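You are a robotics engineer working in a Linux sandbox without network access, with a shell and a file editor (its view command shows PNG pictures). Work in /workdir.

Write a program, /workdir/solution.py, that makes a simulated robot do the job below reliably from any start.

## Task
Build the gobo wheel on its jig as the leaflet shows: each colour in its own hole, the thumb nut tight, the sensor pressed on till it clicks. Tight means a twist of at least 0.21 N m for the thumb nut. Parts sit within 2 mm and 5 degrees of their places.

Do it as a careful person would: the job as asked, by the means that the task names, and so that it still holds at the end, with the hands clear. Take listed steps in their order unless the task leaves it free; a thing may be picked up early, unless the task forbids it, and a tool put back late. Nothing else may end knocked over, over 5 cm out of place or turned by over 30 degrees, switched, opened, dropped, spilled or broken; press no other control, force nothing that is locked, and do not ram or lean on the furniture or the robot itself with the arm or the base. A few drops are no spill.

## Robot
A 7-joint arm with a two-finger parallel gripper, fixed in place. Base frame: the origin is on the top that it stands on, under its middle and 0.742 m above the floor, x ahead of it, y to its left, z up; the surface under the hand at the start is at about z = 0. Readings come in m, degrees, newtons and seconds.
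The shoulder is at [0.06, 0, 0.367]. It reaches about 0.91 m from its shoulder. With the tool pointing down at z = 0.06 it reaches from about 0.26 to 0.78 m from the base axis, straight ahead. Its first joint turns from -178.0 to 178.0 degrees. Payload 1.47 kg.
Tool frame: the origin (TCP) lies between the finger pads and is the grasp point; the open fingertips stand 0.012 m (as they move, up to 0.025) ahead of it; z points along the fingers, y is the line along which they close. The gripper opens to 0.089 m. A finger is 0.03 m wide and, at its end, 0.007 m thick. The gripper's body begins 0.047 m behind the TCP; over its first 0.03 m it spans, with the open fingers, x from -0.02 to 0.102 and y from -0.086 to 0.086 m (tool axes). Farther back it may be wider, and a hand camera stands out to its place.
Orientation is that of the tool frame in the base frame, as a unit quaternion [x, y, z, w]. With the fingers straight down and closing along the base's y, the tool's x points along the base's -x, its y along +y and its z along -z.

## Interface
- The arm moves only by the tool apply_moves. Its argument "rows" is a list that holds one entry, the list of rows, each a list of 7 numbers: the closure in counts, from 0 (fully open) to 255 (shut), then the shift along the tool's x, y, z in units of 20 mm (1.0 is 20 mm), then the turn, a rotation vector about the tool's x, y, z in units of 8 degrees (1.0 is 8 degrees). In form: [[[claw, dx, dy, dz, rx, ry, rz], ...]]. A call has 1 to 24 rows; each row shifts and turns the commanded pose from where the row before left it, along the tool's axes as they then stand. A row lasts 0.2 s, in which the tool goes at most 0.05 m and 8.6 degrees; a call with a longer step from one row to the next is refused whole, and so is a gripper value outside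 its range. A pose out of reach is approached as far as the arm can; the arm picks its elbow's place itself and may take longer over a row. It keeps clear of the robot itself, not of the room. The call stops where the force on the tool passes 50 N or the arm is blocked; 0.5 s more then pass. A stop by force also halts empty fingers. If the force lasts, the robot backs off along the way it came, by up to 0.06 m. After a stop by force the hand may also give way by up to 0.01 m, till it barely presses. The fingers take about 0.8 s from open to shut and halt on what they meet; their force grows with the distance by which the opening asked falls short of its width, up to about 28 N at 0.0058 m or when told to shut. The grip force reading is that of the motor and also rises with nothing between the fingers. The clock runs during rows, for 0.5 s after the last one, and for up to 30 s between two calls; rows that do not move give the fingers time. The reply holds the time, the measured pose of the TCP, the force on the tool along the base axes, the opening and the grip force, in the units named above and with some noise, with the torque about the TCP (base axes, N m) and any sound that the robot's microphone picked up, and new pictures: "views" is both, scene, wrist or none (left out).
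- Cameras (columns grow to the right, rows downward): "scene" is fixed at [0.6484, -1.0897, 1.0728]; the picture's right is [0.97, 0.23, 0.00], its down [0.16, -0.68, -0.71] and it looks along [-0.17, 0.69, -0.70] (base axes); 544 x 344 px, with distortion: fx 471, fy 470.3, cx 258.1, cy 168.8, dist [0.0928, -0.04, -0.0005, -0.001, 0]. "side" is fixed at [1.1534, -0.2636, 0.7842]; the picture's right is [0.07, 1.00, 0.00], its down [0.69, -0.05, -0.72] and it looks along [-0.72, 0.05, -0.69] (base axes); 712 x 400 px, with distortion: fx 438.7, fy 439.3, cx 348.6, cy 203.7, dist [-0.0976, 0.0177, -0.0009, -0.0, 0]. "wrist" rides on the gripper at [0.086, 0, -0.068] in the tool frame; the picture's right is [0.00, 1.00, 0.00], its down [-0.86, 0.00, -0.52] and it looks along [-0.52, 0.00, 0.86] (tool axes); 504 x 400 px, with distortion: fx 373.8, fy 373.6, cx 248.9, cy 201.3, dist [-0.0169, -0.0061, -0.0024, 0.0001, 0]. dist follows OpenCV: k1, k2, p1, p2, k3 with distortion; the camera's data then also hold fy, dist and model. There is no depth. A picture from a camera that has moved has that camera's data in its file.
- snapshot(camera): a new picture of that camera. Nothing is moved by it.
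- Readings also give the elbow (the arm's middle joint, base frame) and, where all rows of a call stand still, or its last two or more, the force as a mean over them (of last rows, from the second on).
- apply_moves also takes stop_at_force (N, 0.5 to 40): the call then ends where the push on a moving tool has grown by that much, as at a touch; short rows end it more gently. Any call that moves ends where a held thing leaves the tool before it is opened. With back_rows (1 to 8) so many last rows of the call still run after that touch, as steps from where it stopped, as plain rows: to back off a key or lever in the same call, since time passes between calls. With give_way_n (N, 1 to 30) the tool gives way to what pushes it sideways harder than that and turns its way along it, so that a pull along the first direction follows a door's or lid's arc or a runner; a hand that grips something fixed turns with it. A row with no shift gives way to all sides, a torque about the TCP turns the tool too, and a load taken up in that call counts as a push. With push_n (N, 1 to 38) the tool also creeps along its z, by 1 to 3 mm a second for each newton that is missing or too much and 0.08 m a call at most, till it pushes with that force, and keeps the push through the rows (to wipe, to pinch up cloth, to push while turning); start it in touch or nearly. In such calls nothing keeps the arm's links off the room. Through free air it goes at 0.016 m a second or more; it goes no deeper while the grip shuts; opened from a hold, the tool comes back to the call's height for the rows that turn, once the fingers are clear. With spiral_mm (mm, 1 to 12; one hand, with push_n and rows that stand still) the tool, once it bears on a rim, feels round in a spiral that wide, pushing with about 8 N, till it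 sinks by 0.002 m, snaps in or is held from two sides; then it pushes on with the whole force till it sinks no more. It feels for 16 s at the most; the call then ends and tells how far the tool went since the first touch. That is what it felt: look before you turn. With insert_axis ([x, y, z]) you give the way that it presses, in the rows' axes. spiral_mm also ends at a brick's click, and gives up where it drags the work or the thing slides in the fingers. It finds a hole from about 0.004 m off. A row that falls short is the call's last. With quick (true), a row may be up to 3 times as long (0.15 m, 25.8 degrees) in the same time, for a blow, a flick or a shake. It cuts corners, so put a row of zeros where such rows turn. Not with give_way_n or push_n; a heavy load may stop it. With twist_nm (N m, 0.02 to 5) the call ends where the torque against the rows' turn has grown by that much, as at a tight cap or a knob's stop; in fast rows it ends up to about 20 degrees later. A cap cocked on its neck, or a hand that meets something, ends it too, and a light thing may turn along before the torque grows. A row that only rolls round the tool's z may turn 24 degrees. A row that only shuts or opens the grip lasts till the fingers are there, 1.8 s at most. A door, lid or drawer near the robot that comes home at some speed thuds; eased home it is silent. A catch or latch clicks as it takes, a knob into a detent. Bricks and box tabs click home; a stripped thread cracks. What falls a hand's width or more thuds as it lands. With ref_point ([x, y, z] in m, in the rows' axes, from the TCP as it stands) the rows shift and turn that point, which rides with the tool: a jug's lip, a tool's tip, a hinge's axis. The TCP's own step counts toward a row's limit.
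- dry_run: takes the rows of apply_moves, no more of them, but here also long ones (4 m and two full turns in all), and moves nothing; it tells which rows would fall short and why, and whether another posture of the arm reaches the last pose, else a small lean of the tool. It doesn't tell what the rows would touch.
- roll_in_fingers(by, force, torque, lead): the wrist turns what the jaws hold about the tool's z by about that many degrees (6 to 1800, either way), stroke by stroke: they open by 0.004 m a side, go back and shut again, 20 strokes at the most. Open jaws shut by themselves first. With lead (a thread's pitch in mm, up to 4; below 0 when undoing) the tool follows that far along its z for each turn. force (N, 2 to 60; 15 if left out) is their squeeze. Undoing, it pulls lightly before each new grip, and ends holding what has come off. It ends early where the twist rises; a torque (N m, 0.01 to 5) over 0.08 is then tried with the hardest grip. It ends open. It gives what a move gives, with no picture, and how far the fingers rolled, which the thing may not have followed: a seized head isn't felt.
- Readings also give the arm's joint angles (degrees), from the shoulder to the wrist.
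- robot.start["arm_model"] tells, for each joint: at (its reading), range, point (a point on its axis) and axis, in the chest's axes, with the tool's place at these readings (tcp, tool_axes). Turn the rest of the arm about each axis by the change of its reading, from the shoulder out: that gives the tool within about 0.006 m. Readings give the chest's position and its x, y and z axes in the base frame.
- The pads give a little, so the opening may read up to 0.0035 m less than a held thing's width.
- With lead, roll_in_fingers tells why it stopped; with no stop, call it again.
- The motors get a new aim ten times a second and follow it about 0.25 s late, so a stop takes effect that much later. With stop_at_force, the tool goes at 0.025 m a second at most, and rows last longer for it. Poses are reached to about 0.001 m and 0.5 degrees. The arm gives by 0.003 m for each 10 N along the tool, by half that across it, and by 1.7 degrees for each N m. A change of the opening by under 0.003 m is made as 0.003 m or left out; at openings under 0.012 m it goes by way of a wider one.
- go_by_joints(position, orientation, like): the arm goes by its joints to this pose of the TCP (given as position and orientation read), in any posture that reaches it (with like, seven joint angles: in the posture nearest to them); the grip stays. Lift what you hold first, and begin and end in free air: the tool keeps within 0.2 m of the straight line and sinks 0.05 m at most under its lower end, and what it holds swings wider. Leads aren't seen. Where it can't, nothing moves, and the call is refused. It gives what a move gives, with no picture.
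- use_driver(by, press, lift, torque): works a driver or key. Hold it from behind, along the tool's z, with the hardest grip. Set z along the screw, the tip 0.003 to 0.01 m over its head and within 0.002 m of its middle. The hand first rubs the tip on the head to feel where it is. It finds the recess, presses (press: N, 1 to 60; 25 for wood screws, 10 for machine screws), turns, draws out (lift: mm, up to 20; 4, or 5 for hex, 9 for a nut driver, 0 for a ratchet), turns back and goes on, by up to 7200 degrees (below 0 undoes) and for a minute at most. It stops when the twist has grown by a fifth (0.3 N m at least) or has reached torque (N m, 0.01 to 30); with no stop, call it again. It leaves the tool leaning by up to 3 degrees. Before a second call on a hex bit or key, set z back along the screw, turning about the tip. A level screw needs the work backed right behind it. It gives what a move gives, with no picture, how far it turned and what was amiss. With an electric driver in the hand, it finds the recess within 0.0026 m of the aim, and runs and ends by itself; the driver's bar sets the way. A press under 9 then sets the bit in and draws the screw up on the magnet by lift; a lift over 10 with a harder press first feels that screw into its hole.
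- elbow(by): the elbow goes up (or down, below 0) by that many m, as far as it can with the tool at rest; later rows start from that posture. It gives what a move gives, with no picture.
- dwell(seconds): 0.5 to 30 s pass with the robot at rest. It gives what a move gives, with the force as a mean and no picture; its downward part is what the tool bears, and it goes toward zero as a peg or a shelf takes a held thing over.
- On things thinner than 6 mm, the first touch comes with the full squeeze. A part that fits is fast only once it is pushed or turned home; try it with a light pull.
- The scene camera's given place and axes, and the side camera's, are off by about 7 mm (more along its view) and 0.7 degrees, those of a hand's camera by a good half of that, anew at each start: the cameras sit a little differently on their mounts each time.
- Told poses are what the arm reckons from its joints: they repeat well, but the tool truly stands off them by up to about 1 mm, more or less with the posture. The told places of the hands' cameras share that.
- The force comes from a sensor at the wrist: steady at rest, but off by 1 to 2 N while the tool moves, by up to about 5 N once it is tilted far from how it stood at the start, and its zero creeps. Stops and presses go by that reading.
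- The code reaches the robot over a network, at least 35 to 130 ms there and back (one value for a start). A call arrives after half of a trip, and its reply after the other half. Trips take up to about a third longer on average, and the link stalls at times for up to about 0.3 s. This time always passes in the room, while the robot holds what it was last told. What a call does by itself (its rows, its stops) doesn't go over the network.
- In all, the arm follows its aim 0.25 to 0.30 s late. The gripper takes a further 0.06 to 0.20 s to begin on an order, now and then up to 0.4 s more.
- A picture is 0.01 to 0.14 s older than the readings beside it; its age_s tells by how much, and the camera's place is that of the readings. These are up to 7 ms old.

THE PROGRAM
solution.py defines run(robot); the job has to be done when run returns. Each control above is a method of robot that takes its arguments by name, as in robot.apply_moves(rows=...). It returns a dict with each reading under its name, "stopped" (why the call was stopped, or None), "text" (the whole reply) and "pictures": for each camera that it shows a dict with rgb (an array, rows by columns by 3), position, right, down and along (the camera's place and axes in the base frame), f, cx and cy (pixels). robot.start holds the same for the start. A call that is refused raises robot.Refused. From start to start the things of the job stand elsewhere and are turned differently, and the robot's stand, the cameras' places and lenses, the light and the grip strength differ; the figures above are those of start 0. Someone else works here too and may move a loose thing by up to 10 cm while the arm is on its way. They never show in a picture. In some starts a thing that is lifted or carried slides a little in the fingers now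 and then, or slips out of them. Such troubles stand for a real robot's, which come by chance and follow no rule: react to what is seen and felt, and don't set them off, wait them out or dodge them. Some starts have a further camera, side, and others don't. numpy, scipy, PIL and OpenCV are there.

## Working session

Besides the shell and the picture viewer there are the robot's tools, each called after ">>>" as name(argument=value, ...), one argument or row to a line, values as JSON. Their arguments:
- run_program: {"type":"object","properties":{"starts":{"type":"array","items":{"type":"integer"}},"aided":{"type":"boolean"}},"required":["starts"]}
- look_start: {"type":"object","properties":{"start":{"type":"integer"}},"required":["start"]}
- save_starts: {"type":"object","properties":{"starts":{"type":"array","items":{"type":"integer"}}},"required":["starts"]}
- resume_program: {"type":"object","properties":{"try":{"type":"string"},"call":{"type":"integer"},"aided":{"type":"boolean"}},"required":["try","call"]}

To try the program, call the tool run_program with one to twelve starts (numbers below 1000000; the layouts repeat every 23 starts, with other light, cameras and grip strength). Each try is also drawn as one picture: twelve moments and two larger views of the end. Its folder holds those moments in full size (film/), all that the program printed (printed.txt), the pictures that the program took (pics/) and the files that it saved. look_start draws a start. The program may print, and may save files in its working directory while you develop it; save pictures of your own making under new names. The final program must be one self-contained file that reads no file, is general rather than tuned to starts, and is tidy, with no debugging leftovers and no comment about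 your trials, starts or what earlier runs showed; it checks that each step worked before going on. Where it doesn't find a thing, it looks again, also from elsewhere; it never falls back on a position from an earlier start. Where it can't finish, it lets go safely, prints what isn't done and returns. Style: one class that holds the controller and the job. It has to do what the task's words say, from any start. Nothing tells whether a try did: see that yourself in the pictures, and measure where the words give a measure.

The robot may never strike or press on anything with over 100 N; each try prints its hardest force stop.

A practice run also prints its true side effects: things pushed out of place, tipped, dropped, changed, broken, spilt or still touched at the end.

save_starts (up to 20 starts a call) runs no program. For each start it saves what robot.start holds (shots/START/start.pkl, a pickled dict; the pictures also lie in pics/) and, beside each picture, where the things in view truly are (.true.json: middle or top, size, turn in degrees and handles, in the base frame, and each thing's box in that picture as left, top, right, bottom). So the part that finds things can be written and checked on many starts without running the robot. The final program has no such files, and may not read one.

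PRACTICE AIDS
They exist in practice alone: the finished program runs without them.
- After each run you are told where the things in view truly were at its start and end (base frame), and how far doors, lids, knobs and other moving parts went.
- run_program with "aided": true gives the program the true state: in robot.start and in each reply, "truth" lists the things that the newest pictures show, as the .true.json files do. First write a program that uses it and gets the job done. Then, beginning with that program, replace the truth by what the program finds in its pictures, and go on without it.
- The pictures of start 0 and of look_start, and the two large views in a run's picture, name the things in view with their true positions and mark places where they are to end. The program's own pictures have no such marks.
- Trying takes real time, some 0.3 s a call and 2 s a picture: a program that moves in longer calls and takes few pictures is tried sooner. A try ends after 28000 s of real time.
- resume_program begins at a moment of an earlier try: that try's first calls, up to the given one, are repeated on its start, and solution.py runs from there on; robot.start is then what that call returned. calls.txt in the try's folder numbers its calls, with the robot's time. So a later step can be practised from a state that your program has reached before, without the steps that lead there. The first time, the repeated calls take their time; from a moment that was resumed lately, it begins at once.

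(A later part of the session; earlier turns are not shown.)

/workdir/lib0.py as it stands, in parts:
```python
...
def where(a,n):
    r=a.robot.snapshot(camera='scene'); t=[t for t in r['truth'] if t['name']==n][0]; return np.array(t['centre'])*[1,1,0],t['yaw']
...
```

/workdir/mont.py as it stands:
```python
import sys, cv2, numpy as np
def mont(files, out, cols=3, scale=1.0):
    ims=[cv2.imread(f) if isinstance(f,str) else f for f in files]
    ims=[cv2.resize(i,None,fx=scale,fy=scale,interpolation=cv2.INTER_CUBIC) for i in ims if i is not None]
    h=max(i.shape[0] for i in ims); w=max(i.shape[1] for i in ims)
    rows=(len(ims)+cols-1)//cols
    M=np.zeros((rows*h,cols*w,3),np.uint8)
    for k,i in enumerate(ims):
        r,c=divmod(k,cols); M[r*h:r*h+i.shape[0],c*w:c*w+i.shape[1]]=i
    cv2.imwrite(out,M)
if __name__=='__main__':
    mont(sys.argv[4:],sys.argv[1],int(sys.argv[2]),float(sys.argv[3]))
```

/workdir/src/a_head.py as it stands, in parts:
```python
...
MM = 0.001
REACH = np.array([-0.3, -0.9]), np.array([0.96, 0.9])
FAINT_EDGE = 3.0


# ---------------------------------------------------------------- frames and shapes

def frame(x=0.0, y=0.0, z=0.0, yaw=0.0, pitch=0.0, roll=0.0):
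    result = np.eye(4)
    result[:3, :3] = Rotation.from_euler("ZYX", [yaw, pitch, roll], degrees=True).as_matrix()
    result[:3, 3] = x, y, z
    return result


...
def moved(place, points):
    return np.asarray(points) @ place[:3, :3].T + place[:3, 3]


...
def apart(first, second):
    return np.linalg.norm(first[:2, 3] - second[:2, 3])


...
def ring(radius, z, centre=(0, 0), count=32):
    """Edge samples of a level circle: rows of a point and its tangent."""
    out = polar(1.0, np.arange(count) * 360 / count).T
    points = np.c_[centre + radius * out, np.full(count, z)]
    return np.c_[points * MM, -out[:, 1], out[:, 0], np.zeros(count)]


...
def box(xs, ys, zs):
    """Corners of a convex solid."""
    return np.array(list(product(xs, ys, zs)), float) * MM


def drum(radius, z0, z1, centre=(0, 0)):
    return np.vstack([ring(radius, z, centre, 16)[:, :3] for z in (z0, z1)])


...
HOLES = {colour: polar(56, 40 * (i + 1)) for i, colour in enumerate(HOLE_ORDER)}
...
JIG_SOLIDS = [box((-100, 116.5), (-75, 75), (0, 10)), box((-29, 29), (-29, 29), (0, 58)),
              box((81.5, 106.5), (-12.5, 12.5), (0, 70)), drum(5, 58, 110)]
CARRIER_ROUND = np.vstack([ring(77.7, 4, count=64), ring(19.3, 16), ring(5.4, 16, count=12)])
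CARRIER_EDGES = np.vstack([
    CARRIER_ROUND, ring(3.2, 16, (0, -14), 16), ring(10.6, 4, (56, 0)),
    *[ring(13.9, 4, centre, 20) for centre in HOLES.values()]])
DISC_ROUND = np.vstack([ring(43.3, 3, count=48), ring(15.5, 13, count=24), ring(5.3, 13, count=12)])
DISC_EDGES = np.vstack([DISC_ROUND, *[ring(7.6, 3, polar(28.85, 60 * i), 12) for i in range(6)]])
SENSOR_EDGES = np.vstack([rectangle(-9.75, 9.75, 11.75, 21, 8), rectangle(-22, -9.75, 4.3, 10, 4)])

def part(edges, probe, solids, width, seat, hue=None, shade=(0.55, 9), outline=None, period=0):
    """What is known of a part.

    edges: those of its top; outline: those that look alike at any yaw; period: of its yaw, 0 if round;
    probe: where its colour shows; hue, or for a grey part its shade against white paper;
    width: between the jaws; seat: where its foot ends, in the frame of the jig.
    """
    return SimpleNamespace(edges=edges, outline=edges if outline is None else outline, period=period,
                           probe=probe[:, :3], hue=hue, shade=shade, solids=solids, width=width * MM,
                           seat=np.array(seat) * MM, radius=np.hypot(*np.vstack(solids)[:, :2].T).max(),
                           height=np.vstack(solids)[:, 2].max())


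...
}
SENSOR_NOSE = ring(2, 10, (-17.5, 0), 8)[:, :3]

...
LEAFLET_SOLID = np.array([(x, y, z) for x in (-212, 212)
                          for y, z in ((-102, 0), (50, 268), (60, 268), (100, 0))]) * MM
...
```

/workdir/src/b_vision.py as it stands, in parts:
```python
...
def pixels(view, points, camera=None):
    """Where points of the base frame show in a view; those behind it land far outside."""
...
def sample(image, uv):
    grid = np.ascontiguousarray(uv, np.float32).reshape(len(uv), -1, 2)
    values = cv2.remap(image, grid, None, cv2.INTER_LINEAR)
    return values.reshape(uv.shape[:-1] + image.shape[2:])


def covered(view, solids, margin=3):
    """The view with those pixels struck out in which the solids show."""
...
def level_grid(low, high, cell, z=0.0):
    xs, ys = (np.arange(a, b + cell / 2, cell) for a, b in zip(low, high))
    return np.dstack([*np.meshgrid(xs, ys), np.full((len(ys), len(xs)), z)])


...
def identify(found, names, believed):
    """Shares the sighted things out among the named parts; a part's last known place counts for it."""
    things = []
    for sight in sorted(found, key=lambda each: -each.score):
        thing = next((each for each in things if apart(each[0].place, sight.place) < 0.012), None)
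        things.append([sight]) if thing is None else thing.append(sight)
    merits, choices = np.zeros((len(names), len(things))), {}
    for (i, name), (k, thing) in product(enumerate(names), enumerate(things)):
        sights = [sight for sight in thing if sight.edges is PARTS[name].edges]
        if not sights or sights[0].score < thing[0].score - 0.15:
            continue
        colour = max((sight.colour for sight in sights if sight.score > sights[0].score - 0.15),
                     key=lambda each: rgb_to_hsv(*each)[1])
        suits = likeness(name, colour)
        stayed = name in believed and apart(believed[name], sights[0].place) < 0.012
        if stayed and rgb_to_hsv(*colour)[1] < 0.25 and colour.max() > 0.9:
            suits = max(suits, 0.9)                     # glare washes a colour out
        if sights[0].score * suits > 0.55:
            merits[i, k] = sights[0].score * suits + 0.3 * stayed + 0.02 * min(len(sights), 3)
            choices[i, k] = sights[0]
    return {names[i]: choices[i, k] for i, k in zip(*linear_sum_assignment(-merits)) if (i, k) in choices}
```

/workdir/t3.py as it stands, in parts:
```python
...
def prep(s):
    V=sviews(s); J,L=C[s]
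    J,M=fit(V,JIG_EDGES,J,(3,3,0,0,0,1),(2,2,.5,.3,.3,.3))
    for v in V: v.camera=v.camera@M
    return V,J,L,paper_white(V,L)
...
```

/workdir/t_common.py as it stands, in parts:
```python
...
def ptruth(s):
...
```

View /workdir/v/a.png

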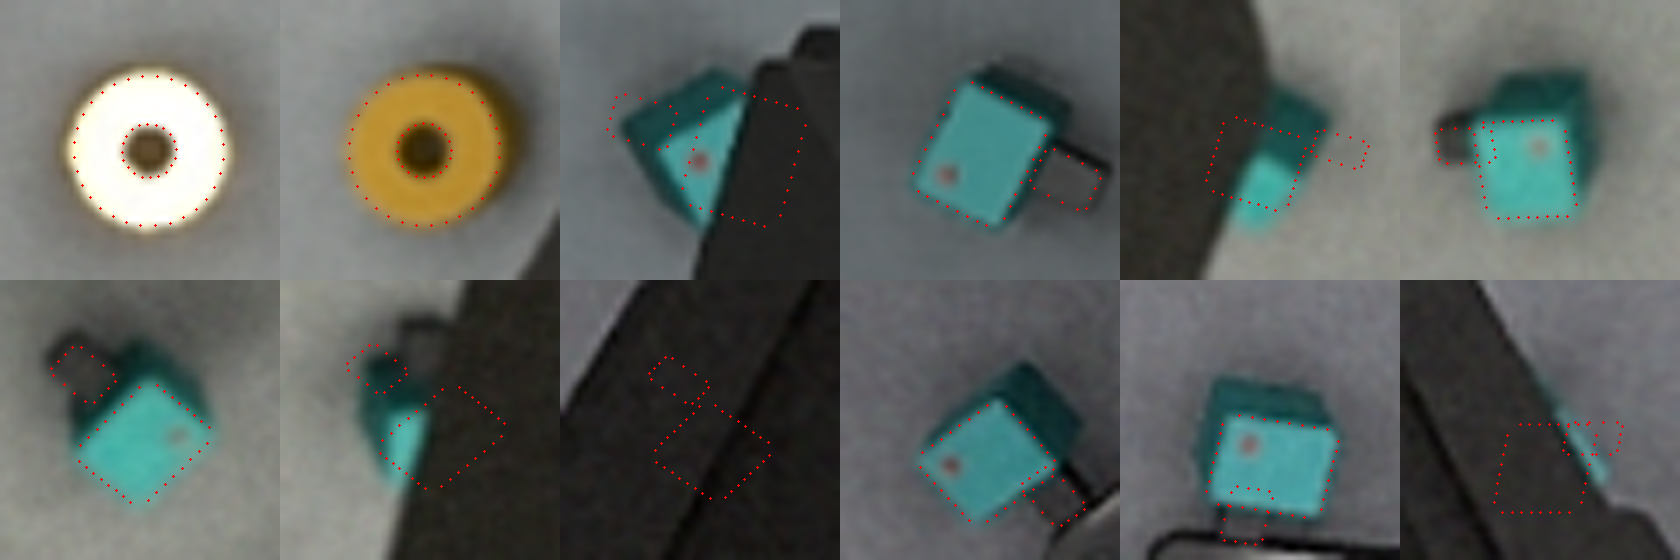

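```bash
cd /workdir && grep -n -i -E "roll|twist|heard|snap" runs/008_start0/printed.txt | cut -c1-700 | head -20; grep -h -i "STOPPED" runs/00[3-8]_start0/printed.txt | cut -c1-300 | sort | uniq -c | head; grep -h -i -E "reach|short" runs/00[3-8]_start0/printed.txt | cut -c1-400 | head -8; ls runs/008_start0/film; python3 - <<'E'
import cv2,glob
from mont import mont
f=sorted(glob.glob('runs/007_start0/film/*.png'))
mont(f[2:8],'v/a.png',3,1)
E
```

```text
1:212.0 [ 0.4049 -0.0961  0.1314] 0.0444 [-0.08, -0.02, -0.01] [-0.1, 0.6, 0.0] None ['mean force: [-0.15, 0.7, -0.05]', 'joint angles: [-7.6, 3.2, -7.8, 151.9, 1.0, 25.2, -6.0]', 'fingers rolled: 720.0', 'strokes: 6']
3:262.2 [ 0.4047 -0.0959  0.1279] 0.0444 [-0.08, -0.04, -0.01] [-0.2, 0.6, -0.1] None ['mean force: [0.09, 0.55, -0.23]', 'joint angles: [-8.3, 4.2, -6.9, 151.2, -0.6, 25.8, -4.1]', 'fingers rolled: 720.0', 'strokes: 6']
5:313.9 [ 0.4049 -0.0959  0.125 ] 0.0444 [-0.04, 0.0, -0.01] [0.0, 0.3, -0.1] None ['mean force: [-0.05, 0.16, -0.06]', 'joint angles: [-8.5, 4.9, -6.7, 151.2, -0.2, 25.1, -3.9]', 'fingers rolled: 720.0', 'strokes: 6']
7:326.0 [ 0.4054 -0.0959  0.1246] 0.0444 [-0.06, 0.0, -0.01] [0.1, 0.5, -0.2] the twist at the wrist rose to the torque asked for ['mean force: [0.13, 0.4, -0.28]', 'joint angles: [-8.0, 4.9, -7.1, 151.3, 0.4, 24.7, 2.8]', 'fingers rolled: 0.0', 'strokes: 2', 'stopped: the twist at the wrist rose to the torque asked for']
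9:['stopped', 'text', 'time_s', 'position', 'orientation', 'contact_force', 'mean force', 'moment', 'opening', 'gripper_force', 'joint angles', 'elbow', 'chest position', 'chest axes', 'fingers rolled', 'strokes', 'truth', 'pictures']
32:still {'push_n': 30} [ 0.465  -0.1682  0.0931] [-12.1, 5.3, 31.1] [0.15, 0.32, 0.02] 0.024 28.1 None ['mean force: [-11.52, 5.14, 29.1]', "joints allow a turn about the tool's z of: [190.0, -250.0]", 'heard: snap']
      1 326.0 [ 0.4054 -0.0959  0.1246] 0.0444 [-0.06, 0.0, -0.01] [0.1, 0.5, -0.2] the twist at the wrist rose to the torque asked for ['mean force: [0.13, 0.4, -0.28]', 'joint angles: [-8.0, 4.9, -7.1, 151.3, 0.4, 24.7, 2.8]', 'fingers rolled: 0.0', 'strokes: 2', 'stopped: the twist at the wrist rose to t
      1 STOPPED stopped in row 12: the force on the tool changed by as much as was asked; the commanded pose now lies on the row's line, as far along as the tool got
      1 STOPPED stopped in row 13: the force on the tool changed by as much as was asked; the commanded pose now lies on the row's line, as far along as the tool got
      1 STOPPED stopped in row 4: the force on the tool changed by as much as was asked; the commanded pose now lies on the row's line, as far along as the tool got
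      4 STOPPED stopped in row 5: the force on the tool changed by as much as was asked; the commanded pose now lies on the row's line, as far along as the tool got
      6 STOPPED stopped in row 6: the force on the tool changed by as much as was asked; the commanded pose now lies on the row's line, as far along as the tool got
      2 STOPPED stopped in row 7: the force on the tool changed by as much as was asked; the commanded pose now lies on the row's line, as far along as the tool got
      1 STOPPED stopped in row 9: the force on the tool changed by as much as was asked; the commanded pose now lies on the row's line, as far along as the tool got
      1 ['stopped', 'text', 'time_s', 'position', 'orientation', 'contact_force', 'mean force', 'moment', 'opening', 'gripper_force', 'joint angles', 'elbow', 'chest position', 'chest axes', 'fingers rolled', 'strokes', 'truth', 'pictures']
      1 dict_keys(['stopped', 'text', 'time_s', 'position', 'orientation', 'contact_force', 'moment', 'opening', 'gripper_force', 'joint angles', 'elbow', 'chest position', 'chest axes', 'truth', 'pictures', 'arm_model'])
{'stopped': None, 'text': 'would fall short: row 1 (row 1: the arm is stretched; short by 0.38 m and 0.0 degrees; no clear posture reaches the last pose from here)', 'would fall short': 'row 1 (row 1: the arm is stretched; short by 0.38 m and 0.0 degrees; no clear posture reaches the last pose from here)', 'truth': [{'name': 'gobo carrier', 'centre': [0.268, 0.029, 0.008], 'size': [0.155, 0.155, 0
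{'stopped': None, 'text': 'every row is in reach', 'every row is in reach': '', 'truth': [{'name': 'gobo carrier', 'centre': [0.268, 0.029, 0.008], 'size': [0.155, 0.155, 0.016], 'yaw': -31.0, 'tilt': 0, 'foot_top_z': [0.0, 0.016]}, {'name': 'red gobo', 'centre': [0.485, -0.337, 0.009], 'size': [0.032, 0.032, 0.018], 'yaw': -42.0, 'tilt': 0, 'foot_top_z': [0.0, 0.018]}, {'name': 'white gobo', 'cen
00_0s.png
01_23s.png
02_42s.png
03_63s.png
04_103s.png
05_130s.png
06_155s.png
07_262s.png
08_326s.png
09_335s.png
10_354s.png
11_360s.png
```

View /workdir/v/a.png

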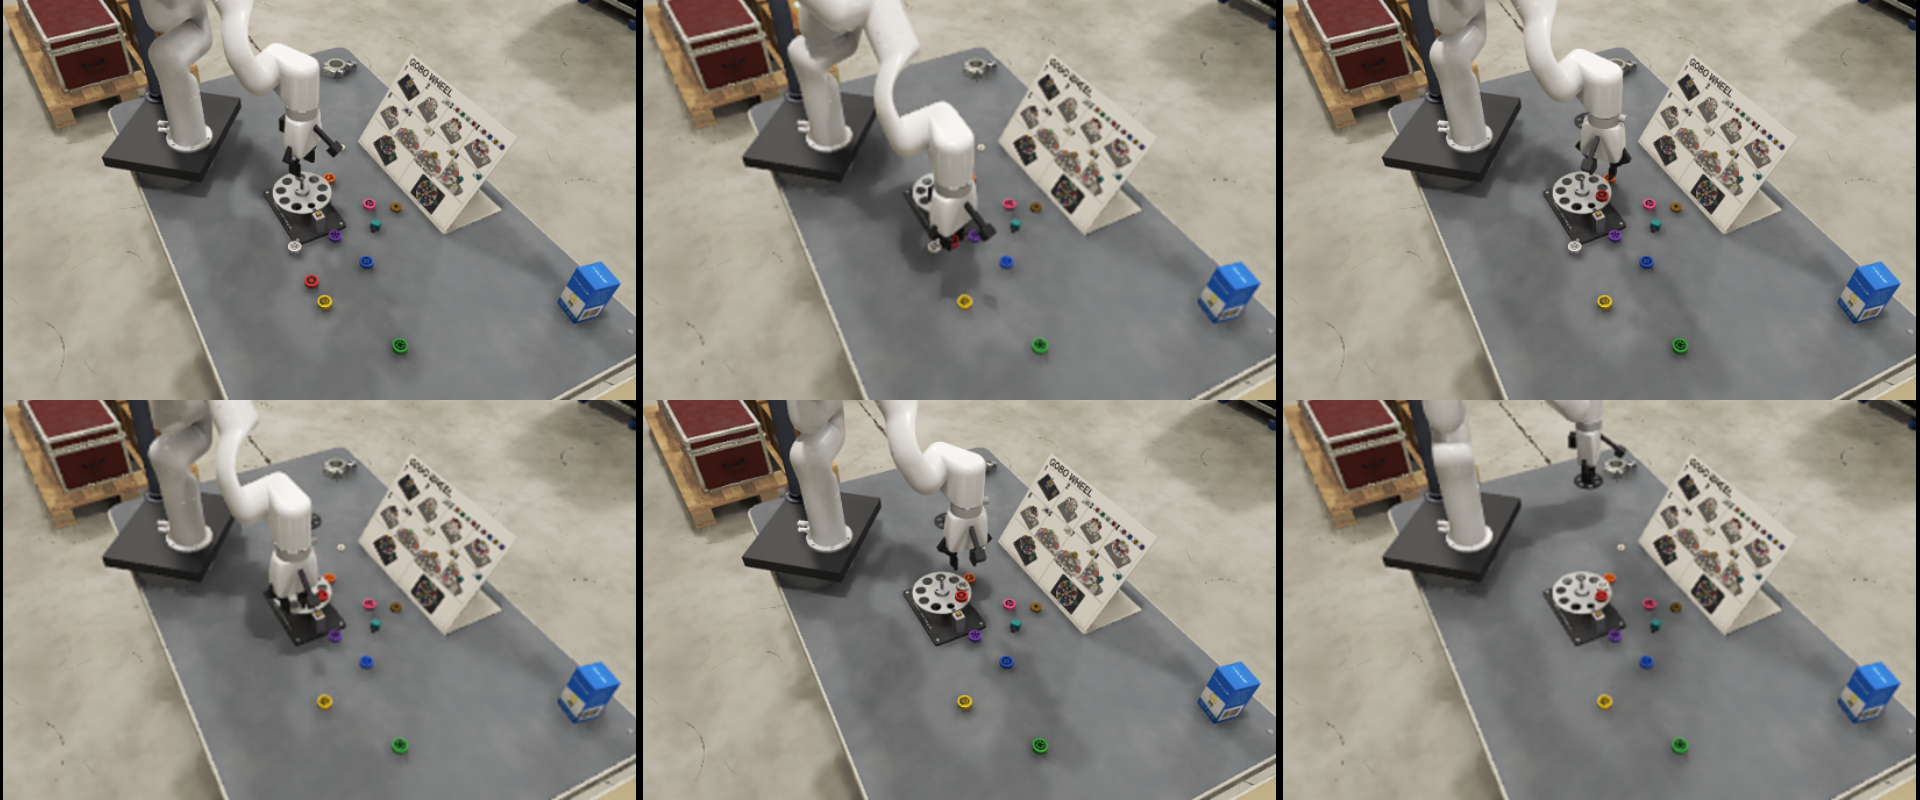

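```bash
cd /workdir && python3 - <<'E'
s=open('src/a_head.py').read()
i=s.index('def part(edges'); j=s.index('SENSOR_NOSE')
s=s[:i]+'''def part(edges, probe, solids, grips, seat, hue=None, shade=(0.55, 9), outline=None, period=0):
    """What is known of a part.

    edges: those of its top; outline: those that look alike at any yaw; period: of its yaw, 0 if round;
    probe: where its colour shows; hue, or for a grey part its shade against white paper;
    grips: width between the jaws, height of the fingertips, and the hand's yaws against the part;
    seat: where its foot ends, in the frame of the jig.
    """
    corners = np.vstack(solids)
    return SimpleNamespace(
        edges=edges, outline=edges if outline is None else outline, period=period, probe=probe[:, :3],
        hue=hue, shade=shade, solids=solids, seat=np.array(seat) * MM,
        grips=[(width * MM, tips * MM, turns) for width, tips, turns in grips],
        radius=np.hypot(*corners[:, :2].T).max(), height=corners[:, 2].max())


ANY_YAW = range(0, 360, 10)
GOBO_EDGES = np.vstack([ring(16, 18), ring(11.9, 18)])
GOBO_HUES = dict(red=1, orange=23, yellow=53, green=127, blue=222, purple=266, pink=329, white=None)
PARTS = {
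    **{colour: part(GOBO_EDGES, ring(14, 18), [drum(16, 0, 18)], [(32, 8.5, ANY_YAW)], (*HOLES[colour], 56), hue)
       for colour, hue in GOBO_HUES.items()},
    "carrier": part(CARRIER_EDGES, ring(33, 4), [drum(77.7, 0, 4), drum(19.3, 0, 16)], [(38.6, 6.5, ANY_YAW)],
                    (0, 0, 58), shade=(0.4, 9), outline=CARRIER_ROUND, period=360),
    "disc": part(DISC_EDGES, ring(40, 3), [drum(43.3, 0, 3), drum(15.5, 0, 13)], [(31, 5.5, ANY_YAW)],
                 (0, 0, 74), shade=(0, 0.8), outline=DISC_ROUND, period=60),
    "collar": part(np.vstack([ring(10.7, 10), ring(5.2, 10, count=20)]), ring(8, 10), [drum(10.7, 0, 10)],
                   [(21.4, 2.5, ANY_YAW)], (0, 0, 87)),
    "nut": part(np.vstack([ring(14.6, 13), ring(5.25, 13, count=20)]), ring(10, 13), [drum(14.6, 0, 13)],
                [(29.2, 4, ANY_YAW)], (0, 0, 97), hue=45),
    "sensor": part(SENSOR_EDGES, ring(6, 21),
                   [box((-9.75, 9.75), (-11.75, 11.75), (0, 21)), box((-22, 0), (-4.3, 4.3), (0, 10))],
                   [(23.5, 7, (0, 180)), (19.5, 12.5, (90, 270))], (94, 0, 62), hue=185,
                   outline=ring(11, 21), period=360),
}
'''+s[j:]
open('src/a_head.py','w').write(s)

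s=open('src/b_vision.py').read()
s=s.replace('''    things = []
    for sight in sorted(found, key=lambda each: -each.score):
        thing = next((each for each in things if apart(each[0].place, sight.place) < 0.012), None)
        things.append([sight]) if thing is None else thing.append(sight)
''','''    plates = [(sight.place, PARTS[name].radius) for sight in found for name in ("carrier", "disc")
              if sight.edges is PARTS[name].edges and sight.score > 0.6]
    things = []
    for sight in sorted(found, key=lambda each: -each.score):
        if sight.edges is CARRIER_EDGES or sight.edges is DISC_EDGES or all(
                apart(place, sight.place) > radius for place, radius in plates):
            thing = next((each for each in things if apart(each[0].place, sight.place) < 0.012), [])
            if not thing:
                things.append(thing)
            thing.append(sight)
''')
s=s.replace('''        colour = max((sight.colour for sight in sights if sight.score > sights[0].score - 0.15),
                     key=lambda each: rgb_to_hsv(*each)[1])
''','''        colour = max((sight.colour for sight in sights if sight.score > 0.7 * sights[0].score),
                     key=lambda each: rgb_to_hsv(*each)[1])
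''')
s+='''

def map_table(views, known, table_colour):
    """On a 1 cm grid: how high unknown things may stand, and where the bare top has been seen.

    Whatever lies on a line of sight to the bare top, the plain floor or a known thing is free air.
    """
    grid = level_grid(*REACH, MAP_CELL)
    heights, bare = np.full(grid.shape[:2], UNKNOWN_HEIGHT), np.zeros(grid.shape[:2], bool)
    for view in views:
        rgb = cv2.GaussianBlur(view.rgb, (0, 0), 2) + 1
        ratio = np.log(rgb / table_colour)
        top = (np.ptp(ratio, axis=2) < 0.1) & (np.abs(ratio.mean(2) + 0.25) < 0.65)
        top = cv2.morphologyEx(np.float32(top), cv2.MORPH_OPEN, np.ones((9, 9), np.uint8))
        plain = (view.field[..., 2] < 0.3) & (np.ptp(ratio, axis=2) < 0.6)
        unknown = covered(view, known, 6).usable
        free = np.maximum.reduce([top, plain, 1 - unknown]) * view.usable
        bare |= sample(top * unknown, pixels(view, grid)) > 0.99
        for z in np.arange(0, UNKNOWN_HEIGHT, 0.01):
            heights = np.where(sample(free, pixels(view, grid + [0, 0, z])) > 0.99, np.minimum(heights, z), heights)
    return heights, bare
'''
open('src/b_vision.py','w').write(s)
s=open('src/a_head.py').read()
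s=s.replace("FAINT_EDGE = 3.0\n","FAINT_EDGE = 3.0\nMAP_CELL = 0.01\nUNKNOWN_HEIGHT = 0.15\n")
open('src/a_head.py','w').write(s)
E
cat > t6.py <<'E'
from t3 import *
def g(s):
    V,J,L,white=prep(s); T=ptruth(s)
    known=[moved(J,x) for x in JIG_SOLIDS]+[moved(L,LEAFLET_SOLID)]+[moved(frame(*T[n][0],0,T[n][1]),x) for n in T for x in PARTS[n].solids]
    pts=np.vstack([moved(J,ring(r,0,count=60)[:,:3]) for r in (140,170,200)]); cols=[]
    for v in V:
        w=covered(v,known); uv=pixels(w,pts); cols+=list(sample(w.rgb,uv)[sample(w.usable,uv)>.99])
    tc=np.median(cols,0)
    h,b=map_table(V,known,tc)
    im=cv2.applyColorMap((h/.15*255).astype(np.uint8),cv2.COLORMAP_JET); im[b&(h==0)]=(90,90,90)
    im=cv2.resize(im,None,fx=2.4,fy=2.4,interpolation=cv2.INTER_NEAREST)
    for k in known: cv2.polylines(im,[cv2.convexHull(((k[:,:2]-REACH[0])*240+1).astype(np.int32))],True,(255,255,255))
    cv2.putText(im,str(s),(3,20),0,.7,(255,255,255),2); return im
with Pool(2) as p: mont(p.map(g,range(18)),'v/a.png',6,1)
E
OMP_NUM_THREADS=1 python3 t6.py
```

```text
(no output)
```

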